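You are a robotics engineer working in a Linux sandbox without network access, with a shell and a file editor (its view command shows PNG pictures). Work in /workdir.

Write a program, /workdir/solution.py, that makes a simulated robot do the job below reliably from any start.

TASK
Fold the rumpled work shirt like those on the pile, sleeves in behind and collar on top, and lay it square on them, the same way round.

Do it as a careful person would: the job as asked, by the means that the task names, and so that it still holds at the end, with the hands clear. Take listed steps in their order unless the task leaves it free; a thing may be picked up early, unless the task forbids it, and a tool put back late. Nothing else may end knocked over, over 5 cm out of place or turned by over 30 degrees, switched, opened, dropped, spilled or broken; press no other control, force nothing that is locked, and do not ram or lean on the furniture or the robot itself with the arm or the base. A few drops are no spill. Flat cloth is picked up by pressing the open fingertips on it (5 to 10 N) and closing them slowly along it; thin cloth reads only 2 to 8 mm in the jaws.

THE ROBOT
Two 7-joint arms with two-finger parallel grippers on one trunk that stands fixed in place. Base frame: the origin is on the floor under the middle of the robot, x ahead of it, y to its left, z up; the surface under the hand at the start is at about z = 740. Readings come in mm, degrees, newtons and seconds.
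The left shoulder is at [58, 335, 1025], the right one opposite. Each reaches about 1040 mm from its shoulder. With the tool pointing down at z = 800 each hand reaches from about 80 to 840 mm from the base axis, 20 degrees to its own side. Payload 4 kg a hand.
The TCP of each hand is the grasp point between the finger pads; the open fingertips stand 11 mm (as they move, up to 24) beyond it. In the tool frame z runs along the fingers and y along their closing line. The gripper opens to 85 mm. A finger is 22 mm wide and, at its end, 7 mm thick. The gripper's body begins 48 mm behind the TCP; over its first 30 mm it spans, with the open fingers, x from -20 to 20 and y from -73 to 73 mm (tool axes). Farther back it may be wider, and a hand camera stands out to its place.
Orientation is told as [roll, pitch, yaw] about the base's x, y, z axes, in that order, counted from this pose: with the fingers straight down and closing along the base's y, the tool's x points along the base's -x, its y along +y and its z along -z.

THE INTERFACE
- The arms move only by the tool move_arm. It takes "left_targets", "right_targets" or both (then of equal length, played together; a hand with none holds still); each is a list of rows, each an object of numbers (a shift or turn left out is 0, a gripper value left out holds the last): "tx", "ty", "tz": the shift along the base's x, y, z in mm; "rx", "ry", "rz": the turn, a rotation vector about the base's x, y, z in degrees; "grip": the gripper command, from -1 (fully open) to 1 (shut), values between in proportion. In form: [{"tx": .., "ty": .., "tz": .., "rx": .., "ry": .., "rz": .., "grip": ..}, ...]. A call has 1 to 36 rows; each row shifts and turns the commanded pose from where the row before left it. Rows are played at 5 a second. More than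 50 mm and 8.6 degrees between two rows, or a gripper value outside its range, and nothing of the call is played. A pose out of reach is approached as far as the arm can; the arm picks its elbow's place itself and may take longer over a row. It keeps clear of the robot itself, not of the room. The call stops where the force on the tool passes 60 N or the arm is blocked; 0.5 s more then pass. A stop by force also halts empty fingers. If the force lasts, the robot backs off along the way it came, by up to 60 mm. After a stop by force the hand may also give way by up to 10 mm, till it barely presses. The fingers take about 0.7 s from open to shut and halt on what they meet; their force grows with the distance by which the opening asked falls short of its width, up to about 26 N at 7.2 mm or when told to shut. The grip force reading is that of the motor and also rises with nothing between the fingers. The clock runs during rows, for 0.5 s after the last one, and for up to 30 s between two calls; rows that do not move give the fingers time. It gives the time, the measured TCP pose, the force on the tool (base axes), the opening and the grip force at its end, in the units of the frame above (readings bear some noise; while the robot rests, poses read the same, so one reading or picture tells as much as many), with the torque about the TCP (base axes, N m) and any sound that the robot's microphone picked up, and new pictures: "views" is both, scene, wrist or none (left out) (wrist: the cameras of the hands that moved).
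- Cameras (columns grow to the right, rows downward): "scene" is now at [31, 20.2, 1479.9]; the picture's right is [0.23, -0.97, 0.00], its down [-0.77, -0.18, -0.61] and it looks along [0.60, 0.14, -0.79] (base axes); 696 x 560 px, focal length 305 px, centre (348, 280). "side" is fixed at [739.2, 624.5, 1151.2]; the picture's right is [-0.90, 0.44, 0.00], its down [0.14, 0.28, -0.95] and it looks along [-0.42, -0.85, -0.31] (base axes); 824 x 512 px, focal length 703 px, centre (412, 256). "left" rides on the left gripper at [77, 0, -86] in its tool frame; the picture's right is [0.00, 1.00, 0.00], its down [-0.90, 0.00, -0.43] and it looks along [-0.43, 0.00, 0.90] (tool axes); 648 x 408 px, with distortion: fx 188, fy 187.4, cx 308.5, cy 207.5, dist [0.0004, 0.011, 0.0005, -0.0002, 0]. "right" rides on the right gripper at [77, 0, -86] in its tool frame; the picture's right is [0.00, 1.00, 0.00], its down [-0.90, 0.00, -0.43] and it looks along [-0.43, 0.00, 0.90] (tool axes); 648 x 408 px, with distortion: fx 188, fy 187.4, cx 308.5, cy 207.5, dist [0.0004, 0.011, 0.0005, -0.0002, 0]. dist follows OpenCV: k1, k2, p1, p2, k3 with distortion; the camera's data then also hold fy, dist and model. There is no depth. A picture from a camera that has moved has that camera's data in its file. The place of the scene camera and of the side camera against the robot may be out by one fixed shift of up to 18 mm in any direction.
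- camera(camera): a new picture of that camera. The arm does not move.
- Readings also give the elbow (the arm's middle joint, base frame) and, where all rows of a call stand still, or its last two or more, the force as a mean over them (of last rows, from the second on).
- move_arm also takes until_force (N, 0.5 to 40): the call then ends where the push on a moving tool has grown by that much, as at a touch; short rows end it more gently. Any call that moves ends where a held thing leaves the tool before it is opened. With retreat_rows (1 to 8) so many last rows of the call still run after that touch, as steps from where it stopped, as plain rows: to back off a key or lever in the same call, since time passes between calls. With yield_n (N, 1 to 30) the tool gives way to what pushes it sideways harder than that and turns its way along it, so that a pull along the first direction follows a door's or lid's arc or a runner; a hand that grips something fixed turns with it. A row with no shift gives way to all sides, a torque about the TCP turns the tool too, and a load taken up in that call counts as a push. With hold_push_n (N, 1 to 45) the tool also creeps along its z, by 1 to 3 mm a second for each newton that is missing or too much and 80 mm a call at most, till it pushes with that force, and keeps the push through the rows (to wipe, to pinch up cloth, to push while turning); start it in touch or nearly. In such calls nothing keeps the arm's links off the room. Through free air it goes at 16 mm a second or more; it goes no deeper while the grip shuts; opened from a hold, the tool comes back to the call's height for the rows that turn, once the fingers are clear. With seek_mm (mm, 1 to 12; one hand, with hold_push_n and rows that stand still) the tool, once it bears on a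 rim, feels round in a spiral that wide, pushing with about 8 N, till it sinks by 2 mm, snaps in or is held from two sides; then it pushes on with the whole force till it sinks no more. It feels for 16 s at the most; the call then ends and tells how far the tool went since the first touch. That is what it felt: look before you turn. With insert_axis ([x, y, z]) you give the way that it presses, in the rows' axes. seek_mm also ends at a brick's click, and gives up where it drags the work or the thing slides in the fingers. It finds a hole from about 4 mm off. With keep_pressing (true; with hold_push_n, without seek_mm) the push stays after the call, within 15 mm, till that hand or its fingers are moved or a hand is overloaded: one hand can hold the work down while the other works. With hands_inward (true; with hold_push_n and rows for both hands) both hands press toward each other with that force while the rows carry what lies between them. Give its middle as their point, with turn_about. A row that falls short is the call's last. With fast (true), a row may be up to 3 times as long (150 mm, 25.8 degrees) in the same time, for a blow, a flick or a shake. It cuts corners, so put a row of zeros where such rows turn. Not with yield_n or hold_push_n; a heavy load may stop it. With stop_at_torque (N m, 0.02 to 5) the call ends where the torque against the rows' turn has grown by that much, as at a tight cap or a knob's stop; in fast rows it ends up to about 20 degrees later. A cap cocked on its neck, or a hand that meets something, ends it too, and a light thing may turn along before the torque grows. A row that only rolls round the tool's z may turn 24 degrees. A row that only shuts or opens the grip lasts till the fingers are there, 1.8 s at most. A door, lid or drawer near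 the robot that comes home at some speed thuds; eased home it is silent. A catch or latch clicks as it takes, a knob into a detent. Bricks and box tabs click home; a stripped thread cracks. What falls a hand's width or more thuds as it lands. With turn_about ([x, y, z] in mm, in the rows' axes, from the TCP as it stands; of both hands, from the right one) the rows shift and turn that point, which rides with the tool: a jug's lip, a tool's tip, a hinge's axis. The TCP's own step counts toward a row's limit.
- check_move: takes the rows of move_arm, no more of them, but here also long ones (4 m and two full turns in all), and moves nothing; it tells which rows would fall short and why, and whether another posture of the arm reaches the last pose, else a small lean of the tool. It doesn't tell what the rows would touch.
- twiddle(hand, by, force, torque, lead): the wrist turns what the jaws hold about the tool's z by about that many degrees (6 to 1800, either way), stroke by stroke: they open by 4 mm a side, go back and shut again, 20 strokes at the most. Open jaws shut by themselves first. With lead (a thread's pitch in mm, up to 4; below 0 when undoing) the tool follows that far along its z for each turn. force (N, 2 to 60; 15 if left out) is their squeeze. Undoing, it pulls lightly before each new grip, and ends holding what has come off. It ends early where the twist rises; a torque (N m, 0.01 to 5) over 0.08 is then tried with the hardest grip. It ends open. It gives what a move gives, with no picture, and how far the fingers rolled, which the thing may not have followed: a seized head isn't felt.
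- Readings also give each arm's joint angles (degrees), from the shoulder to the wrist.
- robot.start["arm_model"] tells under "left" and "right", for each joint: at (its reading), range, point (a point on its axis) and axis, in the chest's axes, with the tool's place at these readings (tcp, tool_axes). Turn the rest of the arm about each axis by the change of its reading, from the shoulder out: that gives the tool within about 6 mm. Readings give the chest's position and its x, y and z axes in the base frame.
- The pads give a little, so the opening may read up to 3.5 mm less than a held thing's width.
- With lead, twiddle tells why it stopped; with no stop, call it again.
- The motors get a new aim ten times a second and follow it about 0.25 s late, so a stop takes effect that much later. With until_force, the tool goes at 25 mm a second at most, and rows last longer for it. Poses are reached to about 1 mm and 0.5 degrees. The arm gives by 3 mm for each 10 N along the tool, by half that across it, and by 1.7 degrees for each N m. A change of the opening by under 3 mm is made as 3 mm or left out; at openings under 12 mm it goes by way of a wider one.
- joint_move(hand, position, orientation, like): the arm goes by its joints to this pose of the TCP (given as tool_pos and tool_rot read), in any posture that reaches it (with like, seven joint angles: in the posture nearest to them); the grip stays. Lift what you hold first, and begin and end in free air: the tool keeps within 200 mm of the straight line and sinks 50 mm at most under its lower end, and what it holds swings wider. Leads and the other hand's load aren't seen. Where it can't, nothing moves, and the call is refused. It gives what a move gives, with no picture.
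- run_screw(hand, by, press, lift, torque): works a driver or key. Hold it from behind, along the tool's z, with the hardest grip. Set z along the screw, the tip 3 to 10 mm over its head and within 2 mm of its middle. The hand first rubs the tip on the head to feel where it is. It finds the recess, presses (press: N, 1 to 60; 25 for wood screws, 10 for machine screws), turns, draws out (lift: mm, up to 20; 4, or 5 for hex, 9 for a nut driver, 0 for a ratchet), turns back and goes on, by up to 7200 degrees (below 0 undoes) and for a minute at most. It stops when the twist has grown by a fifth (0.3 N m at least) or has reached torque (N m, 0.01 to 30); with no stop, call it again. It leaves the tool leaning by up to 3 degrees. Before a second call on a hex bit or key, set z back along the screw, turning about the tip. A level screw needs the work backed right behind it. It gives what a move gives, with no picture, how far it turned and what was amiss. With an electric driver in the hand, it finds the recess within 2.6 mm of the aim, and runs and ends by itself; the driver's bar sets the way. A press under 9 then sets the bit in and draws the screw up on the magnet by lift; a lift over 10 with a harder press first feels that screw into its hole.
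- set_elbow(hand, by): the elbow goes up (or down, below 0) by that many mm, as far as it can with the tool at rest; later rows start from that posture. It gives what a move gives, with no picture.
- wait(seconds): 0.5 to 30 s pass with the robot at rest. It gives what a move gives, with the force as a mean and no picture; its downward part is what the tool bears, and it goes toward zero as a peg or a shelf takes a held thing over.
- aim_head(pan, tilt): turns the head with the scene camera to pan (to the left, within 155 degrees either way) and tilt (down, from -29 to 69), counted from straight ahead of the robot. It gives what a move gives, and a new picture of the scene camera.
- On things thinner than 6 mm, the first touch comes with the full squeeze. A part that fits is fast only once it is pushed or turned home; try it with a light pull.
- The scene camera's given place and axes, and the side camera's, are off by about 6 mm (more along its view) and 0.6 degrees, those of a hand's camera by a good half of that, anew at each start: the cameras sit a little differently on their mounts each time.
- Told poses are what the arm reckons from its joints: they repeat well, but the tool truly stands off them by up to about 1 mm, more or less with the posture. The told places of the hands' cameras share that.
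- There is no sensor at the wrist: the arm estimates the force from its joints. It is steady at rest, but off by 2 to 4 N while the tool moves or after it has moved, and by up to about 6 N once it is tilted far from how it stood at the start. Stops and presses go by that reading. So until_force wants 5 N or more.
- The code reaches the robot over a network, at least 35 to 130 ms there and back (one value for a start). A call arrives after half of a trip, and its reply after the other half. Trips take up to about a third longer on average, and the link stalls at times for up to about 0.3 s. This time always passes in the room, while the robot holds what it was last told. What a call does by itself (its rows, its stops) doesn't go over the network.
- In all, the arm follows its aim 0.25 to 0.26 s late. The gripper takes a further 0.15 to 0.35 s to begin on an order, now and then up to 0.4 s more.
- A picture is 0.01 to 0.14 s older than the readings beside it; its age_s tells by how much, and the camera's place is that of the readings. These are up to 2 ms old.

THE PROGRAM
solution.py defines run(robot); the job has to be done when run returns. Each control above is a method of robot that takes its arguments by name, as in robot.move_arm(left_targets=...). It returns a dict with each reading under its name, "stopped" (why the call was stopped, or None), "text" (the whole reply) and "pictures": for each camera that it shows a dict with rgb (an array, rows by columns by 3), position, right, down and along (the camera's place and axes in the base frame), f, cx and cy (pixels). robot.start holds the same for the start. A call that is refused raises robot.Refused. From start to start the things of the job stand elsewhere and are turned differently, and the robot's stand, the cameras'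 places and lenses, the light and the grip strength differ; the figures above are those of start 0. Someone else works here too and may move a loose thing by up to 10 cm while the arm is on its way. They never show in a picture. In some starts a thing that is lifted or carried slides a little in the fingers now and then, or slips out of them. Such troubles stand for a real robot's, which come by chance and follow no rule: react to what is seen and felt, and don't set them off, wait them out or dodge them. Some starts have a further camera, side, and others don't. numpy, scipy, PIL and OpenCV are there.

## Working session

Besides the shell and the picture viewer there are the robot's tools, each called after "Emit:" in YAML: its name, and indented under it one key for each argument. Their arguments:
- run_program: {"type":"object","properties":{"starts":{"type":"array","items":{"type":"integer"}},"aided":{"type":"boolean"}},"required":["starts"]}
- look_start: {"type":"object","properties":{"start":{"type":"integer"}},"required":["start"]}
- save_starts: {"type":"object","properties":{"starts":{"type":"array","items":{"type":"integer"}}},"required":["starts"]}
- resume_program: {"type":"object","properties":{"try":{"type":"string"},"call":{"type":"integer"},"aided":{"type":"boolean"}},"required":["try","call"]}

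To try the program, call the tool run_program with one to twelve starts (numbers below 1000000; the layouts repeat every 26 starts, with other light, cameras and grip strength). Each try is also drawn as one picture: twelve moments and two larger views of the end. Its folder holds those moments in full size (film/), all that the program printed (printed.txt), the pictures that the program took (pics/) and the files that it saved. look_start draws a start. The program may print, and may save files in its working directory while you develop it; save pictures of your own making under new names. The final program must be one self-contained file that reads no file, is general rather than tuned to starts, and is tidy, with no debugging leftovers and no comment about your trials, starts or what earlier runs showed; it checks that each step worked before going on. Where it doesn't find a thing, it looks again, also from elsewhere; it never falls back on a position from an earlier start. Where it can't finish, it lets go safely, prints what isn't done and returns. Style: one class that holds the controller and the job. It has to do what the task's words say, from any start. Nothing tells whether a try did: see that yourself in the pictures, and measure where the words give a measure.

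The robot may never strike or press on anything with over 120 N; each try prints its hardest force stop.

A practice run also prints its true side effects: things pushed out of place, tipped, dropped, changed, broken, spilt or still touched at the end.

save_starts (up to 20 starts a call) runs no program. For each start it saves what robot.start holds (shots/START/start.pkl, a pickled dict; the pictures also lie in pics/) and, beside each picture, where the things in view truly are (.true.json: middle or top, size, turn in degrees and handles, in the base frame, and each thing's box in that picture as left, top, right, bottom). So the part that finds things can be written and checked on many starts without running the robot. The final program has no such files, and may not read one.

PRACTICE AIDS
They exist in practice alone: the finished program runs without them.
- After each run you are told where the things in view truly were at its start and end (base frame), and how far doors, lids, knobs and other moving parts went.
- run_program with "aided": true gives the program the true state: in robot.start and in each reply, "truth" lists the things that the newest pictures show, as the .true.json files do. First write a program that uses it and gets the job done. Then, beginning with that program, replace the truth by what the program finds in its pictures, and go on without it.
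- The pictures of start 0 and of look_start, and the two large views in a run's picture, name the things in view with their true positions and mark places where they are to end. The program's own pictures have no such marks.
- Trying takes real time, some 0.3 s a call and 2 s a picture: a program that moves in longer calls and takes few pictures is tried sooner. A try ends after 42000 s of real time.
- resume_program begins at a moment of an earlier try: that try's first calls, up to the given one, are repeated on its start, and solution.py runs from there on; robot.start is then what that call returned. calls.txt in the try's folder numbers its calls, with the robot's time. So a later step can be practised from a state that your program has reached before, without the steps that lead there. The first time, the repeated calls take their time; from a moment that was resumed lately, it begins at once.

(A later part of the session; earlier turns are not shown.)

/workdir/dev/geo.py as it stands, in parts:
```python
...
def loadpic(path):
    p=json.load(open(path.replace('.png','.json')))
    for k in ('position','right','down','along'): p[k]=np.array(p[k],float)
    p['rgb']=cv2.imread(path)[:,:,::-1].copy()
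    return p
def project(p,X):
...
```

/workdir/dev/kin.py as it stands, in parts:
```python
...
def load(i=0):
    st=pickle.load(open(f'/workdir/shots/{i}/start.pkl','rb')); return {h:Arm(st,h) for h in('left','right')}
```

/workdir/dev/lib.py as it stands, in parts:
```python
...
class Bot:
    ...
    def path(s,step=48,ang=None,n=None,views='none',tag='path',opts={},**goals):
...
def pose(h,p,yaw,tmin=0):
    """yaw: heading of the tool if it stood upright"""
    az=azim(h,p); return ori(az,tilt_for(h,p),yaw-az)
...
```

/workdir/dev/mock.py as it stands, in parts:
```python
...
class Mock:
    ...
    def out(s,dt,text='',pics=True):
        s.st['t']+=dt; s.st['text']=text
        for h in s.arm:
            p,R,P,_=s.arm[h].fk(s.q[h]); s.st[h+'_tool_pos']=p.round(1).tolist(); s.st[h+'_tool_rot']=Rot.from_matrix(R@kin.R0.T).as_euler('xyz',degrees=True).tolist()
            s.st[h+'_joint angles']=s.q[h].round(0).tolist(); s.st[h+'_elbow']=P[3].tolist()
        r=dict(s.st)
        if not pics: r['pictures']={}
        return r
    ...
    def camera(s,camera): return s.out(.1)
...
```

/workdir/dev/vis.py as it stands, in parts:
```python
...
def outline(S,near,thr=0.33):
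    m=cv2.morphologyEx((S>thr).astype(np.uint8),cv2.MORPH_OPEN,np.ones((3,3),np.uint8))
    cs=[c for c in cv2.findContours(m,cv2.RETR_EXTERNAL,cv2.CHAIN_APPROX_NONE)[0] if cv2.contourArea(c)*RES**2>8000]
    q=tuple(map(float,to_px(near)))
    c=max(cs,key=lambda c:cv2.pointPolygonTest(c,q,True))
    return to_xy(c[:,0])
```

View /workdir/view/a.png

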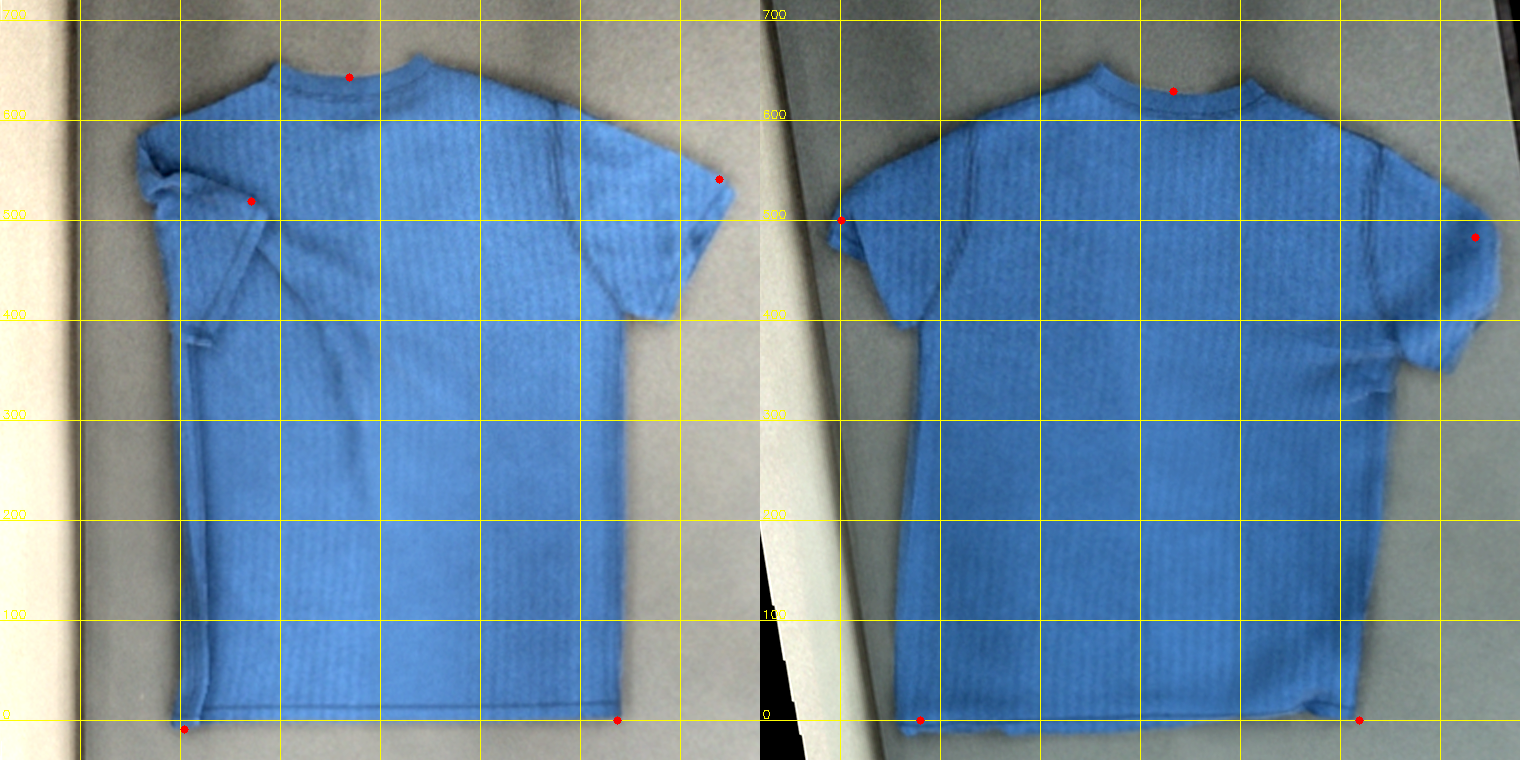

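```bash
cd /workdir && cat dev/geo.py dev/kin.py dev/mock.py && python3 - <<'E'
import sys; sys.path.insert(0,'dev')
import cv2,numpy as np,pickle
from vis import *; from geo import *
st=pickle.load(open('shots/0/start.pkl','rb')); print([ (j['at'],j['range']) for j in st['arm_model']['left']['joints']] if 'joints' in st['arm_model']['left'] else st['arm_model']['left']); print({k:(v if k!='rgb' else 0) for k,v in st['pictures']['left'].items()})
ims=[]
for r,c,yaw in (('010_start4',(537,-689),-81),('010_start24',(632,-542),-73)):
    p=loadpic(f'runs/{r}/pics/024_right.png'); a=np.radians(yaw); a=np.array([np.cos(a),np.sin(a)]); u=np.array([-a[1],a[0]])
    gx,gy=np.meshgrid(np.arange(-200,200,.6),np.arange(240,-240,-.6)); X=np.array(c)+gx[...,None]*a+gy[...,None]*u
    uv=project(p,np.dstack([X,np.full_like(gx,777)])).astype(np.float32); w=cv2.remap(p['rgb'],uv[...,0],uv[...,1],cv2.INTER_CUBIC)[...,::-1].copy()
    cv2.rectangle(w,(int(57/.6),int(54/.6)),(int(343/.6),int(426/.6)),(0,255,255)); ims.append(w)
cv2.imwrite('view/a.png',np.hstack(ims))
E
```

```text
import numpy as np, cv2, json
def loadpic(path):
    p=json.load(open(path.replace('.png','.json')))
    for k in ('position','right','down','along'): p[k]=np.array(p[k],float)
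    p['rgb']=cv2.imread(path)[:,:,::-1].copy()
    return p
def project(p,X):
    d=np.asarray(X,float)-p['position']
    z=d@p['along']; x=d@p['right']/z; y=d@p['down']/z
    if p.get('dist') is not None:
        k1,k2,p1,p2,k3=p['dist']; r2=x*x+y*y
        g=1+k1*r2+k2*r2**2+k3*r2**3
        x,y=x*g+2*p1*x*y+p2*(r2+2*x*x), y*g+p1*(r2+2*y*y)+2*p2*x*y
    u=p['cx']+p['f']*x; v=p['cy']+p.get('fy',p['f'])*y
    u=np.where(z>1,u,-1e4)
    return np.stack([u,v],-1)
def ortho(p,x0,x1,y0,y1,z=740,res=1.0):
    xs=np.arange(x1,x0,-res); ys=np.arange(y1,y0,-res)
    X,Y=np.meshgrid(xs,ys,indexing='ij')
    uv=project(p,np.stack([X,Y,np.full_like(X,z)],-1)).astype(np.float32)
    return cv2.remap(p['rgb'][:,:,::-1],uv[...,0],uv[...,1],cv2.INTER_CUBIC)
def grid(im,x0,x1,y0,y1,res,step=100):
    im=im.copy()
    for x in range(int(np.ceil(x0/step))*step,int(x1),step):
        r=int((x1-x)/res); cv2.line(im,(0,r),(12,r),(0,255,255),1); cv2.putText(im,str(x),(14,r+4),0,0.4,(0,255,255),1)
        for y in range(int(np.ceil(y0/step))*step,int(y1),step):
            c=int((y1-y)/res); cv2.circle(im,(c,r),1,(0,255,255),-1)
    for y in range(int(np.ceil(y0/step))*step,int(y1),step):
        c=int((y1-y)/res); cv2.putText(im,str(y),(c-12,12),0,0.4,(0,255,255),1)
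    return im
import numpy as np, pickle
from scipy.spatial.transform import Rotation as Rot
R0=np.diag([-1.,1,-1])
def rodr(a,t):
    K=np.array([[0,-a[2],a[1]],[a[2],0,-a[0]],[-a[1],a[0],0]]); return np.eye(3)+np.sin(t)*K+(1-np.cos(t))*K@K
class Arm:
    def __init__(s,start,h):
        m=start['arm_model'][h]; s.c=np.array(start['chest position'])
        s.q0=np.array(m['at']); s.lim=np.array(m['range']); s.P=np.array(m['point'])+s.c
        s.A=np.array(m['axis']); s.A/=np.linalg.norm(s.A,axis=1)[:,None]
        s.tcp=np.array(m['tcp'])+s.c; s.T=np.array(m['tool_axes']).T
    def fk(s,q):
        R=np.eye(3); t=np.zeros(3); P=[];A=[]
        for i in range(7):
            p=R@s.P[i]+t; a=R@s.A[i]; P.append(p);A.append(a)
            Q=rodr(a,np.radians(q[i]-s.q0[i])); R=Q@R; t=Q@(t-p)+p
        return R@s.tcp+t,R@s.T,np.array(P),np.array(A)
    def ik(s,p,rot,q,it=60,null=0.0):
        Rt=rot.as_matrix()@R0; q=np.array(q,float)
        for k in range(it):
            x,R,P,A=s.fk(q)
            e=np.r_[(p-x)/300,Rot.from_matrix(Rt@R.T).as_rotvec()]
            if np.linalg.norm(e)<1e-3: break
            J=np.vstack([np.cross(A,x-P).T/300,A.T])
            e=e*min(1,0.3/np.linalg.norm(e))
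            w=np.ones(7)
            for _ in range(3):
                Jw=J*w; dq=np.degrees(w*(Jw.T@np.linalg.solve(Jw@Jw.T+2e-3*np.eye(6),e)))
                bad=((q+dq<s.lim[:,0])|(q+dq>s.lim[:,1]))&(w>0.05)
                if not bad.any(): break
                w[bad]=0.03
            q=np.clip(q+dq,s.lim[:,0],s.lim[:,1])
        x,R,P,A=s.fk(q)
        return q,np.linalg.norm(p-x),np.degrees(Rot.from_matrix(Rt@R.T).magnitude())
def load(i=0):
    st=pickle.load(open(f'/workdir/shots/{i}/start.pkl','rb')); return {h:Arm(st,h) for h in('left','right')}
"""kinematic stand-in for the robot, to catch coding errors before a slow run"""
import sys,pickle,json,os,numpy as np
sys.path.insert(0,'/workdir/dev'); sys.path.insert(0,'/workdir')
from scipy.spatial.transform import Rotation as Rot
import kin
class Refused(Exception): pass
class Mock:
    Refused=Refused
    def __init__(s,i):
        s.start=pickle.load(open(f'/workdir/shots/{i}/start.pkl','rb'))
        s.start['truth']=json.load(open(f'/workdir/shots/{i}/pics/000_scene.true.json'))['things']
        s.st=dict(s.start); s.arm=kin.load(i); s.q={h:np.array(s.start[h+'_joint angles']) for h in s.arm}
    def out(s,dt,text='',pics=True):
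        s.st['t']+=dt; s.st['text']=text
        for h in s.arm:
            p,R,P,_=s.arm[h].fk(s.q[h]); s.st[h+'_tool_pos']=p.round(1).tolist(); s.st[h+'_tool_rot']=Rot.from_matrix(R@kin.R0.T).as_euler('xyz',degrees=True).tolist()
            s.st[h+'_joint angles']=s.q[h].round(0).tolist(); s.st[h+'_elbow']=P[3].tolist()
        r=dict(s.st)
        if not pics: r['pictures']={}
        return r
    def joint_move(s,hand,position,orientation,like):
        s.q[hand],e,a=s.arm[hand].ik(np.array(position,float),Rot.from_euler('xyz',orientation,degrees=True),like); return s.out(8,pics=False)
    def move_arm(s,left_targets=None,right_targets=None,views='none',fast=False,**kw):
        text='';n=0
        if left_targets and right_targets: assert len(left_targets)==len(right_targets)
        for h,rows in (('left',left_targets),('right',right_targets)):
            if not rows: continue
            assert 1<=len(rows)<=36; n=len(rows)
            p=np.array(s.st[h+'_tool_pos']); r=Rot.from_euler('xyz',s.st[h+'_tool_rot'],degrees=True)
            for k,row in enumerate(rows):
                d=np.array([row.get(a,0) for a in('tx','ty','tz')]); w=np.array([row.get(a,0) for a in('rx','ry','rz')])
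                assert np.linalg.norm(d)<=(150 if fast else 50) and np.linalg.norm(w)<=(25.8 if fast else 8.6),(k,row)
                assert -1<=row.get('grip',0)<=1
                p=p+d; r=Rot.from_rotvec(w,degrees=True)*r
                s.q[h],e,a=s.arm[h].ik(p,r,s.q[h])
                if e>3 or a>2: text+=f'{h} out of reach row {k} {e:.0f} {a:.0f} {s.q[h].round()}\n'
                if 'grip' in row: s.st[h+'_width']=max(4,(1-row['grip'])*42.5)
        return s.out(n*.2+.6,text,views not in('none',None))
    def aim_head(s,pan,tilt): return s.out(1)
    def camera(s,camera): return s.out(.1)
    def wait(s,seconds): return s.out(seconds,pics=False)
if __name__=='__main__':
    import solution
    for i in map(int,sys.argv[1:]):
        d=f'/tmp/mock_start{i}'; os.makedirs(d,exist_ok=True); os.chdir(d)
        if os.path.exists('log.txt'): os.remove('log.txt')
        m=Mock(i); solution.run(m); print(i,'t',m.st['t']); os.system("grep reach log.txt | cut -c1-260")
{'at': [-19.21, 22.85, -45.45, 81.94, 16.23, 81.92, 153.79], 'range': [[-175.0, 175.0], [-126.0, 126.0], [-175.0, 175.0], [2.0, 145.0], [-175.0, 175.0], [-117.0, 117.0], [-175.0, 175.0]], 'point': [[60.0, 330.0, -128.4], [58.2, 335.1, 0.0], [133.3, 368.0, 193.9], [208.0, 389.3, 389.5], [390.6, 292.5, 362.0], [484.6, 245.9, 347.1], [484.5, 245.8, 179.6]], 'axis': [[0.0, 0.0, -1.0], [-0.3291, 0.9443, 0.0], [0.3667, 0.1278, 0.9215], [0.3892, 0.8786, -0.2767], [0.8881, -0.4376, -0.1406], [0.442, 0.897, 0.0], [0.0, 0.0, -1.0]], 'slides': [False, False, False, False, False, False, False], 'tcp': [484.5, 245.8, 37.6], 'tool_axes': [[-1.0, 0.0005, 0.0], [0.0005, 1.0, 0.0], [0.0, 0.0, -1.0]]}
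{'position': array([ 407.9,  246.2, 1148.3]), 'right': array([1.4e-03, 1.0e+00, 7.0e-04]), 'down': array([ 0.9028, -0.0015,  0.4302]), 'along': array([ 0.4302,  0.    , -0.9028]), 'f': 188.0, 'cx': 308.5, 'cy': 207.5, 'fy': 187.4, 'dist': array([ 0.0004,  0.011 ,  0.0005, -0.0002,  0.    ]), 'model': 'radial', 'age_s': 0.088, 'rgb': 0}
```

View /workdir/view/a.png

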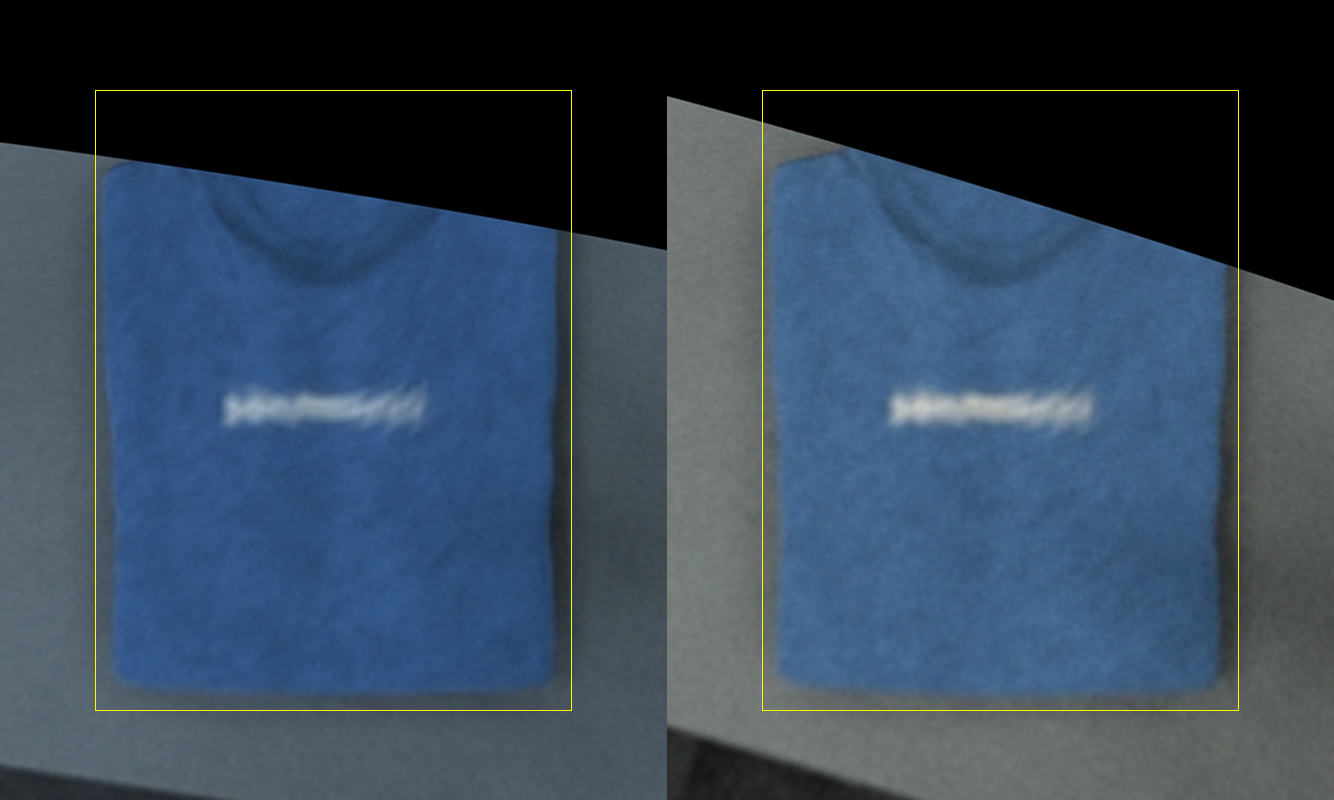

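```bash
mkdir -p /workdir/src && cd /workdir && cat > src/base.py <<'E'
"""Spread out a rumpled T-shirt, fold it like those on the pile and lay it on them."""
import cv2
import numpy as np
from scipy.optimize import minimize
from scipy.spatial.transform import Rotation

HANDS = ("left", "right")
SHOULDER = {"left": np.array([58.0, 335.0, 1025.0]), "right": np.array([58.0, -335.0, 1025.0])}
UPPER_ARM, FOREARM, WRIST_TO_TIPS, TCP_TO_TIPS = 421.0, 314.0, 332.0, 22.0
TABLE, TABLE_DEPTH, PILE_TOP = 740.0, 720.0, 779.0
UP = np.array([0.0, 0.0, 1.0])
LEANS = np.radians(sorted(range(-40, 121), key=abs))

# Top view of the table: rows run toward the robot, columns to its right.
CELL, X_MAX, Y_MAX = 2.0, 1140.0, 1100.0
MAP_X, MAP_Y = np.meshgrid(np.arange(X_MAX, 100, -CELL), np.arange(Y_MAX, -Y_MAX, -CELL), indexing="ij")

# Half outlines in mm (across, toward the collar): the shirt from its hem, a folded one from its middle.
SHIRT = np.array([(0, 0), (240, 0), (240, 400), (292, 395), (365, 525), (207, 600), (88, 645), (75, 660),
                  (40, 644), (0, 640)], float)
FOLDED = np.array([(0, -179), (115, -176), (134, -165), (138, 140), (88, 165), (75, 180), (40, 166), (0, 163)], float)


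class Setback(Exception):
    """A step did not work out."""


def unit(v):
    return np.asarray(v, float) / (np.linalg.norm(v) + 1e-9)


def heading(v):
    return float(np.degrees(np.arctan2(v[1], v[0])))


def toward(degrees):
    return np.array([np.cos(np.radians(degrees)), np.sin(np.radians(degrees))])


def wrap(degrees, period=360.0):
    return (degrees + period / 2) % period - period / 2


def above(xy, height):
    return np.array([xy[0], xy[1], TABLE + height])


def whole(half):
    """The closed outline that has this right half."""
    return np.vstack([half, half[-2::-1] * [-1, 1]])


def sample(line, step=10.0):
    """Evenly spaced points of a counter-clockwise line, and their outward normals."""
    points, normals = [], []
    for a, b in zip(line[:-1], line[1:]):
        count = max(1, int(round(np.linalg.norm(b - a) / step)))
        points += [a + (b - a) * (i + 0.5) / count for i in range(count)]
        normals += [unit([b[1] - a[1], a[0] - b[0]])] * count
    return np.array(points), np.array(normals)


def to_cell(xy):
    xy = np.asarray(xy, float)
    return np.stack([Y_MAX - xy[..., 1], X_MAX - xy[..., 0]], -1) / CELL


def to_xy(cell):
    cell = np.asarray(cell, float)
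    return np.stack([X_MAX - cell[..., 1] * CELL, Y_MAX - cell[..., 0] * CELL], -1)


def region(polygon, grow=0.0):
    """The map cells inside a polygon, or within `grow` mm of it."""
    mask = np.zeros(MAP_X.shape, np.uint8)
    corners = [np.round(to_cell(polygon)).astype(np.int32)]
    cv2.fillPoly(mask, corners, 1)
    if grow:
        cv2.polylines(mask, corners, True, 1, int(2 * grow / CELL))
    return mask > 0


def outlines(mask, least_area):
    """The outer outlines of a mask's patches in the base frame, largest first."""
    mask = cv2.morphologyEx(mask.astype(np.uint8), cv2.MORPH_OPEN, np.ones((3, 3), np.uint8))
    found = cv2.findContours(mask, cv2.RETR_EXTERNAL, cv2.CHAIN_APPROX_NONE)[0]
    found = sorted(found, key=cv2.contourArea, reverse=True)
    return [to_xy(c[:, 0]) for c in found if cv2.contourArea(c) * CELL ** 2 >= least_area]


def depth_map(outline):
    """For each map cell, how far it lies inside the outline (negative outside)."""
    inside = region(outline).astype(np.uint8)
    return CELL * (cv2.distanceTransform(inside, cv2.DIST_L2, 5) - cv2.distanceTransform(1 - inside, cv2.DIST_L2, 5))


def lookup(image, xy):
    cells = to_cell(xy).astype(np.float32).reshape(-1, np.shape(xy)[-2], 2)
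    values = cv2.remap(image, cells, None, cv2.INTER_LINEAR, borderMode=cv2.BORDER_REPLICATE)
    return values.reshape(np.shape(xy)[:-1])


def place(pose, points):
    """Pattern points on the table; a pose is (x, y, heading of the collar)."""
    along = toward(pose[2])
    return np.asarray(pose[:2]) + np.asarray(points, float) @ np.array([[along[1], -along[0]], along])


def unplace(pose, points):
    along = toward(pose[2])
    return (np.asarray(points, float) - pose[:2]) @ np.array([[along[1], -along[0]], along]).T


def misfit(depth, inner, outer, cap):
    """How badly points 6 mm inside and outside a pattern's edge agree with a depth map."""
    error = (np.abs(lookup(depth, inner) - 6) + np.abs(lookup(depth, outer) + 6)) / 2
    return np.minimum(error, cap).mean(-1)


def refine(depth, edge, pose, cap=15.0):
    """The pose near the given one at which a pattern's edge fits best, and its misfit."""
    inner, outer = edge[0] - 6 * edge[1], edge[0] + 6 * edge[1]
    middle = edge[0].mean(0)
    start = np.append(place(pose, middle), pose[2])
    best = minimize(lambda p: misfit(depth, place(p, inner - middle), place(p, outer - middle), cap), start,
                    method="Nelder-Mead", options={"initial_simplex": start + np.vstack([np.zeros(3), np.diag([8, 8, 3])]),
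                                                   "xatol": 0.2, "fatol": 0.01})
    return np.append(place(best.x, -middle), best.x[2]), float(best.fun)


def search(depth, outline, edge, anchor, headings):
    """The best pose of a pattern's edge with its anchor point somewhere on the outline."""
    spots = outline[::5, None]
    tried = []
    for angle in headings:
        inner, outer = (place((0, 0, angle), edge[0] + side * edge[1] - anchor) for side in (-6, 6))
        cost = misfit(depth, spots + inner, spots + outer, 30.0)
        tried.append((cost.min(), angle, spots[cost.argmin(), 0] - place((0, 0, angle), anchor)))
    tried.sort(key=lambda entry: entry[0])
    return min((refine(depth, edge, (*origin, angle)) for _, angle, origin in tried[:4]), key=lambda fit: fit[1])


def project(picture, points):
    """Pixel places of base-frame points, and whether each lies well in front of the camera."""
    rays = (points - picture["position"]).astype(np.float32)
    ahead = rays @ np.float32(picture["along"])
    seen = ahead > 0.45 * np.linalg.norm(rays, axis=-1)
    ahead = np.maximum(ahead, 1.0)
    x, y = rays @ np.float32(picture["right"]) / ahead, rays @ np.float32(picture["down"]) / ahead
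    x, y = np.clip(x, -3, 3), np.clip(y, -3, 3)
    k1, k2, p1, p2, k3 = picture.get("dist", np.zeros(5))
    r2 = x * x + y * y
    radial = 1 + r2 * (k1 + r2 * (k2 + r2 * k3))
    u = picture["cx"] + picture["f"] * (x * radial + 2 * p1 * x * y + p2 * (r2 + 2 * x * x))
    v = picture["cy"] + picture.get("fy", picture["f"]) * (y * radial + p1 * (r2 + 2 * y * y) + 2 * p2 * x * y)
    return u.astype(np.float32), v.astype(np.float32), seen


def top_view(pictures, height):
    """Hand-camera pictures merged on a level plane: colours, and how much bluer than the table they are."""
    points = np.dstack([MAP_X, MAP_Y, np.full_like(MAP_X, height)])
    total = np.zeros(MAP_X.shape + (4,), np.float32)
    weights = np.full(MAP_X.shape, 1e-12, np.float32)
    for picture in pictures:
        u, v, seen = project(picture, points)
        clear_rows = picture["cy"] + 0.13 * picture["f"]  # the gripper fills the rows below
        margin = np.minimum(np.minimum(u, picture["rgb"].shape[1] - 1 - u), np.minimum(v, clear_rows - v))
        nearness = 2e5 / ((points - picture["position"]) ** 2).sum(-1)
        weight = (np.clip(margin / 15, 0, 1) * seen * nearness ** 4).astype(np.float32)
        smooth = cv2.GaussianBlur(picture["rgb"].astype(np.float32), (0, 0), 0.7)
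        colours = cv2.remap(smooth, u, v, cv2.INTER_LINEAR)
        blue = np.log((colours[..., 2] + 6) / (colours[..., 0] + 6))
        table = (weight > 0.004) & (MAP_X > 380) & (MAP_X < 900)
        blue -= np.percentile(blue[table], 20) if table.any() else np.inf
        total += weight[..., None] * np.dstack([colours, np.maximum(blue, -1)])
        weights += weight
    total /= weights[..., None]
    return total[..., :3], total[..., 3]


def least_lean(hand, tip, outward):
    """The smallest lean of the fingers toward `outward` (degrees) with which the arm reaches `tip`, or None."""
    fingers = np.column_stack([np.outer(np.sin(LEANS), outward), -np.cos(LEANS)])
    wrist = tip - WRIST_TO_TIPS * fingers - SHOULDER[hand]
    reach, level = np.linalg.norm(wrist, axis=1), np.hypot(wrist[:, 0], wrist[:, 1])
    bend = np.arccos(np.clip((reach ** 2 + FOREARM ** 2 - UPPER_ARM ** 2) / (2 * reach * FOREARM), -1, 1))
    rise = np.arctan2(wrist[:, 2], level) - bend
    forearm = np.column_stack([wrist[:, :2] * (np.cos(rise) / level)[:, None], np.sin(rise)])
    fits = (reach < 718) & (reach > 290) & (level > 130) & ((forearm * fingers).sum(1) > -0.25)
    return float(np.degrees(LEANS[fits.argmax()])) if fits.any() else None


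def leaning(outward, degrees):
    return Rotation.from_rotvec(np.array([outward[1], -outward[0], 0.0]) * degrees, degrees=True)


def attitude(hand, tip, yaw):
    """The hand's orientation at `tip`: turned by `yaw`, and as upright as its reach allows."""
    offset = tip - SHOULDER[hand]
    outward = unit(offset[:2])
    lean = least_lean(hand, tip, outward)
    if lean is None:
        lean = np.degrees(np.arctan2(np.linalg.norm(offset[:2]), -offset[2]))
    return leaning(outward, lean) * Rotation.from_euler("z", yaw, degrees=True)


def yaw_for(hand, xy, closing):
    """Of the two yaws that close the fingers along `closing`, the one with the camera on the outer side."""
    neutral = heading(np.asarray(xy[:2]) - SHOULDER[hand][:2]) + 180
    return neutral + wrap(closing - 90 - neutral, 180)


def opening(width):
    return float(np.clip(1 - width / 42.5, -1, 1))


class ShirtFolder:
    def __init__(self, robot):
        self.robot = robot
        self.state = dict(robot.start)
        self.yaw = {hand: 180.0 for hand in HANDS}
        self.holding = set()
        self.edge = 230.0
        self.middle = 0.0
        self.pile = None

    # ---- moving ----

    def call(self, control, **arguments):
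        reply = getattr(self.robot, control)(**arguments)
        self.state.update(reply)
        return reply

    def orientation(self, hand):
        return Rotation.from_euler("xyz", self.state[hand + "_tool_rot"], degrees=True)

    def tip(self, hand):
        return np.array(self.state[hand + "_tool_pos"]) - TCP_TO_TIPS * self.orientation(hand).apply(UP)

    def play(self, poses, fast=False, views="none"):
        """Take the hands through equally long lists of (fingertip point, orientation, grip or None)."""
        most_mm, most_degrees = (145.0, 20.0) if fast else (49.5, 8.5)
        steps = {hand: [] for hand in poses}
        last = {hand: (np.array(self.state[hand + "_tool_pos"]), self.orientation(hand)) for hand in poses}
        for stage in zip(*poses.values()):
            changes = {}
            for hand, (tip, orientation, grip) in zip(poses, stage):
                tcp = tip + TCP_TO_TIPS * orientation.apply(UP)
                changes[hand] = (tcp - last[hand][0], (orientation * last[hand][1].inv()).as_rotvec(degrees=True), grip)
                last[hand] = (tcp, orientation)
            count = 1 + int(max(max(np.linalg.norm(shift) / most_mm, np.linalg.norm(turn) / most_degrees)
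                                for shift, turn, _ in changes.values()))
            for hand, (shift, turn, grip) in changes.items():
                row = dict(zip(("tx", "ty", "tz", "rx", "ry", "rz"), (np.append(shift, turn) / count).tolist()))
                steps[hand] += [row if grip is None else dict(row, grip=grip)] * count
        total = len(next(iter(steps.values())))
        for first in range(0, total, 36):
            reply = self.call("move_arm", fast=fast, views=views if first + 36 >= total else "none",
                              **{hand + "_targets": rows[first:first + 36] for hand, rows in steps.items()})
            if reply["stopped"]:
                raise Setback(f"the arms were stopped ({reply['stopped']})")
        for hand in poses:
            if np.linalg.norm(np.array(self.state[hand + "_tool_pos"]) - last[hand][0]) > 25:
                raise Setback(f"the {hand} hand fell short")
        return reply

    def glide(self, ways, step=46.0, ease=2, yaws=None, grip=None, views="none"):
        """Move the fingertips together along polylines, starting and ending gently."""
        lines = {hand: np.vstack([self.tip(hand), way]) for hand, way in ways.items()}
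        turns = {hand: (yaws or {}).get(hand, self.yaw[hand]) - self.yaw[hand] for hand in ways}
        legs = np.max([np.linalg.norm(np.diff(line, axis=0), axis=1) for line in lines.values()], axis=0)
        marks = np.append(0, np.cumsum(legs + 1e-6))
        count = ease + 1 + int(max(marks[-1] / step, max(map(abs, turns.values())) / (step / 7)))
        pace = np.minimum(ease + 1, np.minimum(np.arange(1, count + 1), np.arange(count, 0, -1)))
        poses = {}
        for hand, line in lines.items():
            poses[hand] = []
            for done in np.cumsum(pace) / pace.sum():
                tip = np.array([np.interp(done * marks[-1], marks, line[:, axis]) for axis in range(3)])
                poses[hand].append((tip, attitude(hand, tip, self.yaw[hand] + done * turns[hand]), grip))
            self.yaw[hand] += turns[hand]
        return self.play(poses, fast=step > 48, views=views)

    def home(self):
        for hand, side in zip(HANDS, (1, -1)):
            self.call("joint_move", hand=hand, position=[480, 290 * side, 1100], orientation=[0, 0, 180],
                      like=[6, 20, 0, 75, 0, 85, -6 * side])
            self.yaw[hand] = 180.0

    # ---- seeing ----

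    def scan(self, columns):
        """Hand-camera pictures of the table's whole depth; `columns` gives the y of each hand that looks."""
        rows = [(self.edge + 150, 0.0), (min(self.edge + 420, 640.0), max(0.0, (self.edge - 200) / 9))]
        if np.mean([self.tip(hand)[0] for hand in columns]) > self.edge + 300:
            rows.reverse()
        pictures = []
        for x, lean in rows:
            poses = {}
            for hand, y in columns.items():
                tip = np.array([x + 5 * lean, y, 1075.0])
                upright = attitude(hand, tip, 180.0)
                tilted = leaning((1, 0), lean) * Rotation.from_euler("z", 180, degrees=True)
                poses[hand] = [(tip, tilted if lean and (least_lean(hand, tip, (1, 0)) or 0) < lean else upright, -1.0)]
                self.yaw[hand] = 180.0
            reply = self.play(poses, fast=True, views="wrist")
            pictures += [reply["pictures"][hand] for hand in columns]
        return pictures
E
cat > solution.py <<'E'
import sys,os; sys.path.insert(0,'/workdir/src')
from base import *
import json
def run(robot):
    b=ShirtFolder(robot); b.home(); b.edge=230
    P=b.scan({'left':290,'right':-290})
    T={ (t['name'],t['centre'][2]):t for t in b.state['truth']}
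    json.dump(list(T.values()),open('truth.json','w'))
    C,B=top_view(P,744); cv2.imwrite('map.png',C[...,::-1])
E
python3 dev/mock.py 4 2>&1 | tail -3
```

```text
[ WARN:0@0.622] global loadsave.cpp:1063 imwrite_ Unsupported depth image for selected encoder is fallbacked to CV_8U.
grep: log.txt: No such file or directory
4 t 17.8
```

Emit:
run_program:
  starts: [1,2,3,6,8,10,12,18,19,20,21,22]
  aided: true

```text
start 1: the program ran to its end; ended at 21 s after 4 calls; force stops 0; side effects: none; picture: runs/011_start1/film.png
truly, at the start (base frame, mm): rumpled work shirt middle [549.0, 19.0, 785.0], its own corners (two of the hem, then the upper outer ends) [[551.0, 31.0, 795.0], [464.0, 8.0, 741.0], [527.0, 34.0, 741.0], [551.0, -106.0, 741.0]], the middle of its top edge [545.0, -19.0, 744.0], 13% lying open; boxed cell middle [568.0, 405.0, 750.0], turned 5.0 degrees
truly, at the end (base frame, mm): rumpled work shirt middle [549.0, 19.0, 785.0], its own corners (two of the hem, then the upper outer ends) [[551.0, 31.0, 795.0], [464.0, 8.0, 741.0], [527.0, 34.0, 741.0], [551.0, -106.0, 741.0]], the middle of its top edge [545.0, -19.0, 744.0], 13% lying open; boxed cell middle [568.0, 405.0, 750.0], turned 5.0 degrees; brown accessory box lid flap middle [533.0, 528.0, 741.0], turned to 0.0 degrees (shut 90.0, open 0.0)
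truly, parts that move: brown accessory box lid flap turns from 90 (shut) to 0 (open) degrees: 0 at the start, 0 to 0 on the way, 0 at the end
[ WARN:0@52.292] global loadsave.cpp:1063 imwrite_ Unsupported depth image for selected encoder is fallbacked to CV_8U.

start 2: the program ran to its end; ended at 19 s after 4 calls; force stops 0; side effects: none; picture: runs/011_start2/film.png
truly, at the start (base frame, mm): rumpled work shirt middle [510.0, 65.0, 785.0], its own corners (two of the hem, then the upper outer ends) [[510.0, 77.0, 795.0], [425.0, 45.0, 741.0], [486.0, 77.0, 741.0], [523.0, -60.0, 741.0]], the middle of its top edge [509.0, 26.0, 744.0], 13% lying open
truly, at the end (base frame, mm): rumpled work shirt middle [510.0, 65.0, 785.0], its own corners (two of the hem, then the upper outer ends) [[510.0, 77.0, 795.0], [425.0, 45.0, 741.0], [486.0, 77.0, 741.0], [523.0, -60.0, 741.0]], the middle of its top edge [509.0, 26.0, 744.0], 13% lying open; boxed cell middle [568.0, 455.0, 750.0], turned 5.0 degrees; folded work shirt middle [695.0, -560.0, 769.0], turned -93.0 degrees; folded work shirt middle [700.0, -572.0, 749.0], turned -95.0 degrees
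[ WARN:0@49.076] global loadsave.cpp:1063 imwrite_ Unsupported depth image for selected encoder is fallbacked to CV_8U.

start 3: the program ran to its end; ended at 21 s after 4 calls; force stops 0; side effects: none; picture: runs/011_start3/film.png
truly, at the start (base frame, mm): rumpled work shirt middle [597.0, 32.0, 785.0], its own corners (two of the hem, then the upper outer ends) [[592.0, 43.0, 795.0], [528.0, -20.0, 741.0], [570.0, 33.0, 741.0], [661.0, -76.0, 741.0]], the middle of its top edge [613.0, -3.0, 744.0], 13% lying open; boxed cell middle [618.0, 455.0, 750.0], turned 5.0 degrees
truly, at the end (base frame, mm): rumpled work shirt middle [597.0, 32.0, 785.0], its own corners (two of the hem, then the upper outer ends) [[592.0, 43.0, 795.0], [528.0, -20.0, 741.0], [570.0, 33.0, 741.0], [661.0, -76.0, 741.0]], the middle of its top edge [613.0, -3.0, 744.0], 13% lying open; boxed cell middle [618.0, 455.0, 750.0], turned 5.0 degrees
[ WARN:0@48.971] global loadsave.cpp:1063 imwrite_ Unsupported depth image for selected encoder is fallbacked to CV_8U.

start 6: the program ran to its end; ended at 20 s after 4 calls; force stops 0; side effects: none; picture: runs/011_start6/film.png
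truly, at the start (base frame, mm): rumpled work shirt middle [520.0, -155.0, 785.0], its own corners (two of the hem, then the upper outer ends) [[517.0, -143.0, 795.0], [443.0, -194.0, 741.0], [494.0, -149.0, 741.0], [563.0, -272.0, 741.0]], the middle of its top edge [529.0, -192.0, 744.0], 13% lying open; boxed cell middle [518.0, 255.0, 750.0], turned 5.0 degrees
truly, at the end (base frame, mm): rumpled work shirt middle [520.0, -155.0, 785.0], its own corners (two of the hem, then the upper outer ends) [[517.0, -143.0, 795.0], [443.0, -194.0, 741.0], [494.0, -149.0, 741.0], [563.0, -272.0, 741.0]], the middle of its top edge [529.0, -192.0, 744.0], 13% lying open; boxed cell middle [518.0, 255.0, 750.0], turned 5.0 degrees; brown accessory box left lid wing middle [594.0, 471.0, 741.0], turned to 0.0 degrees (shut 90.0, open 0.0); brown accessory box lid flap middle [483.0, 378.0, 741.0], turned to 0.0 degrees (shut 90.0, open 0.0); brown accessory box lid middle [483.0, 474.0, 741.0], turned to 0.0 degrees (shut 90.0, open 0.0)
truly, parts that move: brown accessory box lid flap turns from 90 (shut) to 0 (open) degrees: 0 at the start, 0 to 0 on the way, 0 at the end; brown accessory box lid turns from 90 (shut) to 0 (open) degrees: 0 at the start, 0 to 0 on the way, 0 at the end; brown accessory box right lid wing turns from 90 (shut) to 0 (open) degrees: 0 at the start, 0 to 0 on the way, 0 at the end; brown accessory box left lid wing turns from 90 (shut) to 0 (open) degrees: 0 at the start, 0 to 0 on the way, 0 at the end
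[ WARN:0@48.856] global loadsave.cpp:1063 imwrite_ Unsupported depth image for selected encoder is fallbacked to CV_8U.

start 8: the program ran to its end; ended at 21 s after 4 calls; force stops 0; side effects: none; picture: runs/011_start8/film.png
truly, at the start (base frame, mm): rumpled work shirt middle [490.0, -54.0, 785.0], its own corners (two of the hem, then the upper outer ends) [[494.0, -43.0, 795.0], [404.0, -45.0, 741.0], [471.0, -35.0, 741.0], [463.0, -176.0, 741.0]], the middle of its top edge [477.0, -90.0, 744.0], 13% lying open; boxed cell middle [468.0, 405.0, 750.0], turned 5.0 degrees
truly, at the end (base frame, mm): rumpled work shirt middle [490.0, -54.0, 785.0], its own corners (two of the hem, then the upper outer ends) [[494.0, -43.0, 795.0], [404.0, -45.0, 741.0], [471.0, -35.0, 741.0], [463.0, -176.0, 741.0]], the middle of its top edge [477.0, -90.0, 744.0], 13% lying open; boxed cell middle [468.0, 405.0, 750.0], turned 5.0 degrees
truly, parts that move: brown accessory box lid flap turns from 90 (shut) to 0 (open) degrees: 0 at the start, 0 to 0 on the way, 0 at the end
[ WARN:0@50.135] global loadsave.cpp:1063 imwrite_ Unsupported depth image for selected encoder is fallbacked to CV_8U.

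start 10: the program ran to its end; ended at 19 s after 4 calls; force stops 0; side effects: none; picture: runs/011_start10/film.png
truly, at the start (base frame, mm): rumpled work shirt middle [494.0, 547.0, 785.0], its own corners (two of the hem, then the upper outer ends) [[492.0, 559.0, 795.0], [416.0, 512.0, 741.0], [469.0, 555.0, 741.0], [532.0, 428.0, 741.0]], the middle of its top edge [501.0, 510.0, 744.0], 13% lying open; folded work shirt middle [542.0, -133.0, 769.0], turned -81.0 degrees; folded work shirt middle [546.0, -132.0, 749.0], turned -84.0 degrees
truly, at the end (base frame, mm): rumpled work shirt middle [494.0, 547.0, 785.0], its own corners (two of the hem, then the upper outer ends) [[492.0, 559.0, 795.0], [416.0, 512.0, 741.0], [469.0, 555.0, 741.0], [532.0, 428.0, 741.0]], the middle of its top edge [501.0, 510.0, 744.0], 13% lying open; folded work shirt middle [542.0, -133.0, 769.0], turned -81.0 degrees; folded work shirt middle [546.0, -132.0, 749.0], turned -84.0 degrees
[ WARN:0@45.908] global loadsave.cpp:1063 imwrite_ Unsupported depth image for selected encoder is fallbacked to CV_8U.

start 12: the program ran to its end; ended at 22 s after 4 calls; force stops 0; side effects: none; picture: runs/011_start12/film.png
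truly, at the start (base frame, mm): rumpled work shirt middle [556.0, -23.0, 785.0], its own corners (two of the hem, then the upper outer ends) [[554.0, -11.0, 795.0], [478.0, -61.0, 741.0], [530.0, -17.0, 741.0], [597.0, -141.0, 741.0]], the middle of its top edge [564.0, -61.0, 744.0], 13% lying open; boxed cell middle [618.0, 455.0, 750.0], turned 5.0 degrees
truly, at the end (base frame, mm): rumpled work shirt middle [556.0, -23.0, 785.0], its own corners (two of the hem, then the upper outer ends) [[554.0, -11.0, 795.0], [478.0, -61.0, 741.0], [530.0, -17.0, 741.0], [597.0, -141.0, 741.0]], the middle of its top edge [564.0, -61.0, 744.0], 13% lying open; boxed cell middle [618.0, 455.0, 750.0], turned 5.0 degrees
[ WARN:0@49.430] global loadsave.cpp:1063 imwrite_ Unsupported depth image for selected encoder is fallbacked to CV_8U.

start 18: the program ran to its end; ended at 20 s after 4 calls; force stops 0; side effects: none; picture: runs/011_start18/film.png
truly, at the start (base frame, mm): rumpled work shirt middle [541.0, 495.0, 785.0], its own corners (two of the hem, then the upper outer ends) [[542.0, 507.0, 795.0], [456.0, 482.0, 741.0], [519.0, 509.0, 741.0], [545.0, 370.0, 741.0]], the middle of its top edge [538.0, 457.0, 744.0], 13% lying open; folded work shirt middle [604.0, -51.0, 769.0], turned -90.0 degrees; folded work shirt middle [610.0, -60.0, 749.0], turned -93.0 degrees
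truly, at the end (base frame, mm): rumpled work shirt middle [541.0, 495.0, 785.0], its own corners (two of the hem, then the upper outer ends) [[542.0, 507.0, 795.0], [456.0, 482.0, 741.0], [519.0, 509.0, 741.0], [545.0, 370.0, 741.0]], the middle of its top edge [538.0, 457.0, 744.0], 13% lying open; folded work shirt middle [604.0, -51.0, 769.0], turned -90.0 degrees; folded work shirt middle [610.0, -60.0, 749.0], turned -93.0 degrees
[ WARN:0@47.989] global loadsave.cpp:1063 imwrite_ Unsupported depth image for selected encoder is fallbacked to CV_8U.

start 19: the program ran to its end; ended at 20 s after 4 calls; force stops 0; side effects: none; picture: runs/011_start19/film.png
truly, at the start (base frame, mm): rumpled work shirt middle [485.0, -26.0, 785.0], its own corners (two of the hem, then the upper outer ends) [[485.0, -14.0, 795.0], [402.0, -50.0, 741.0], [461.0, -15.0, 741.0], [505.0, -149.0, 741.0]], the middle of its top edge [487.0, -64.0, 744.0], 13% lying open; boxed cell middle [518.0, 355.0, 750.0], turned 5.0 degrees; brown accessory box lid flap middle [483.0, 478.0, 741.0], turned to 0.0 degrees (shut 90.0, open 0.0)
truly, at the end (base frame, mm): rumpled work shirt middle [485.0, -26.0, 785.0], its own corners (two of the hem, then the upper outer ends) [[485.0, -14.0, 795.0], [402.0, -50.0, 741.0], [461.0, -15.0, 741.0], [505.0, -149.0, 741.0]], the middle of its top edge [487.0, -64.0, 744.0], 13% lying open; boxed cell middle [518.0, 355.0, 750.0], turned 5.0 degrees; brown accessory box lid flap middle [483.0, 478.0, 741.0], turned to 0.0 degrees (shut 90.0, open 0.0)
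truly, parts that move: brown accessory box lid flap turns from 90 (shut) to 0 (open) degrees: 0 at the start, 0 to 0 on the way, 0 at the end
[ WARN:0@50.347] global loadsave.cpp:1063 imwrite_ Unsupported depth image for selected encoder is fallbacked to CV_8U.

start 20: the program ran to its end; ended at 19 s after 4 calls; force stops 0; side effects: none; picture: runs/011_start20/film.png
truly, at the start (base frame, mm): rumpled work shirt middle [569.0, -90.0, 785.0], its own corners (two of the hem, then the upper outer ends) [[571.0, -79.0, 795.0], [484.0, -100.0, 741.0], [547.0, -75.0, 741.0], [568.0, -216.0, 741.0]], the middle of its top edge [565.0, -128.0, 744.0], 13% lying open; boxed cell middle [568.0, 305.0, 750.0], turned 5.0 degrees
truly, at the end (base frame, mm): rumpled work shirt middle [569.0, -90.0, 785.0], its own corners (two of the hem, then the upper outer ends) [[571.0, -79.0, 795.0], [484.0, -100.0, 741.0], [547.0, -75.0, 741.0], [568.0, -216.0, 741.0]], the middle of its top edge [565.0, -128.0, 744.0], 13% lying open; boxed cell middle [568.0, 305.0, 750.0], turned 5.0 degrees; brown accessory box lid flap middle [533.0, 428.0, 741.0], turned to 0.0 degrees (shut 90.0, open 0.0); brown accessory box left lid wing middle [644.0, 521.0, 741.0], turned to 0.0 degrees (shut 90.0, open 0.0); brown accessory box lid middle [533.0, 524.0, 741.0], turned to 0.0 degrees (shut 90.0, open 0.0)
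truly, parts that move: brown accessory box lid flap turns from 90 (shut) to 0 (open) degrees: 0 at the start, 0 to 0 on the way, 0 at the end; brown accessory box right lid wing turns from 90 (shut) to 0 (open) degrees: 0 at the start, 0 to 0 on the way, 0 at the end; brown accessory box lid turns from 90 (shut) to 0 (open) degrees: 0 at the start, 0 to 0 on the way, 0 at the end; brown accessory box left lid wing turns from 90 (shut) to 0 (open) degrees: 0 at the start, 0 to 0 on the way, 0 at the end
[ WARN:0@44.820] global loadsave.cpp:1063 imwrite_ Unsupported depth image for selected encoder is fallbacked to CV_8U.

start 21: the program ran to its end; ended at 21 s after 4 calls; force stops 0; side effects: none; picture: runs/011_start21/film.png
truly, at the start (base frame, mm): rumpled work shirt middle [516.0, -131.0, 785.0], its own corners (two of the hem, then the upper outer ends) [[520.0, -120.0, 795.0], [429.0, -126.0, 741.0], [496.0, -113.0, 741.0], [494.0, -254.0, 741.0]], the middle of its top edge [504.0, -168.0, 744.0], 13% lying open; boxed cell middle [518.0, 355.0, 750.0], turned 5.0 degrees
truly, at the end (base frame, mm): rumpled work shirt middle [516.0, -131.0, 785.0], its own corners (two of the hem, then the upper outer ends) [[520.0, -120.0, 795.0], [429.0, -126.0, 741.0], [496.0, -113.0, 741.0], [494.0, -254.0, 741.0]], the middle of its top edge [504.0, -168.0, 744.0], 13% lying open; boxed cell middle [518.0, 355.0, 750.0], turned 5.0 degrees; brown accessory box lid flap middle [483.0, 478.0, 741.0], turned to 0.0 degrees (shut 90.0, open 0.0); folded work shirt middle [626.0, -584.0, 769.0], turned -75.0 degrees
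truly, parts that move: brown accessory box lid flap turns from 90 (shut) to 0 (open) degrees: 0 at the start, 0 to 0 on the way, 0 at the end
[ WARN:0@50.513] global loadsave.cpp:1063 imwrite_ Unsupported depth image for selected encoder is fallbacked to CV_8U.

start 22: the program ran to its end; ended at 20 s after 4 calls; force stops 0; side effects: none; picture: runs/011_start22/film.png
truly, at the start (base frame, mm): rumpled work shirt middle [666.0, -124.0, 785.0], its own corners (two of the hem, then the upper outer ends) [[670.0, -113.0, 795.0], [579.0, -117.0, 741.0], [647.0, -106.0, 741.0], [641.0, -247.0, 741.0]], the middle of its top edge [654.0, -161.0, 744.0], 13% lying open
truly, at the end (base frame, mm): rumpled work shirt middle [666.0, -124.0, 785.0], its own corners (two of the hem, then the upper outer ends) [[670.0, -113.0, 795.0], [579.0, -117.0, 741.0], [647.0, -106.0, 741.0], [641.0, -247.0, 741.0]], the middle of its top edge [654.0, -161.0, 744.0], 13% lying open; boxed cell middle [618.0, 355.0, 750.0], turned 5.0 degrees; brown accessory box lid flap middle [583.0, 478.0, 741.0], turned to 0.0 degrees (shut 90.0, open 0.0)
truly, parts that move: brown accessory box lid flap turns from 90 (shut) to 0 (open) degrees: 0 at the start, 0 to 0 on the way, 0 at the end
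[ WARN:0@47.808] global loadsave.cpp:1063 imwrite_ Unsupported depth image for selected encoder is fallbacked to CV_8U.
```

```bash
cd /workdir && python3 - <<'E'
import cv2,numpy as np,json
ims=[]
for s in [1,2,3,6,8,10,12,18,19,20,21,22]:
    im=cv2.resize(cv2.imread(f'runs/011_start{s}/map.png'),None,fx=.5,fy=.5,interpolation=cv2.INTER_AREA); cv2.putText(im,str(s),(4,16),0,.6,(0,255,255),1); ims.append(im)
    print(s,[(t['name'][:6],[int(x) for x in t['centre']],t.get('yaw')) for t in json.load(open(f'runs/011_start{s}/truth.json')) if 'fold' in t['name'] or 'cell' in t['name']])
cv2.imwrite('view/a.png',np.vstack([np.hstack(ims[i:i+3]) for i in range(0,12,3)]))
E
```

```text
1 [('boxed ', [568, 405, 750], 5.0)]
2 [('boxed ', [568, 455, 750], 5.0), ('folded', [695, -560, 769], -93.0), ('folded', [700, -572, 749], -95.0)]
3 [('boxed ', [618, 455, 750], 5.0)]
6 [('boxed ', [518, 255, 750], 5.0)]
8 [('boxed ', [468, 405, 750], 5.0)]
10 [('folded', [542, -133, 769], -81.0), ('folded', [546, -132, 749], -84.0)]
12 [('boxed ', [618, 455, 750], 5.0)]
18 [('folded', [604, -51, 769], -90.0), ('folded', [610, -60, 749], -93.0)]
19 [('boxed ', [518, 355, 750], 5.0)]
20 [('boxed ', [568, 305, 750], 5.0)]
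21 [('boxed ', [518, 355, 750], 5.0), ('folded', [626, -584, 769], -75.0)]
22 [('boxed ', [618, 355, 750], 5.0)]
```

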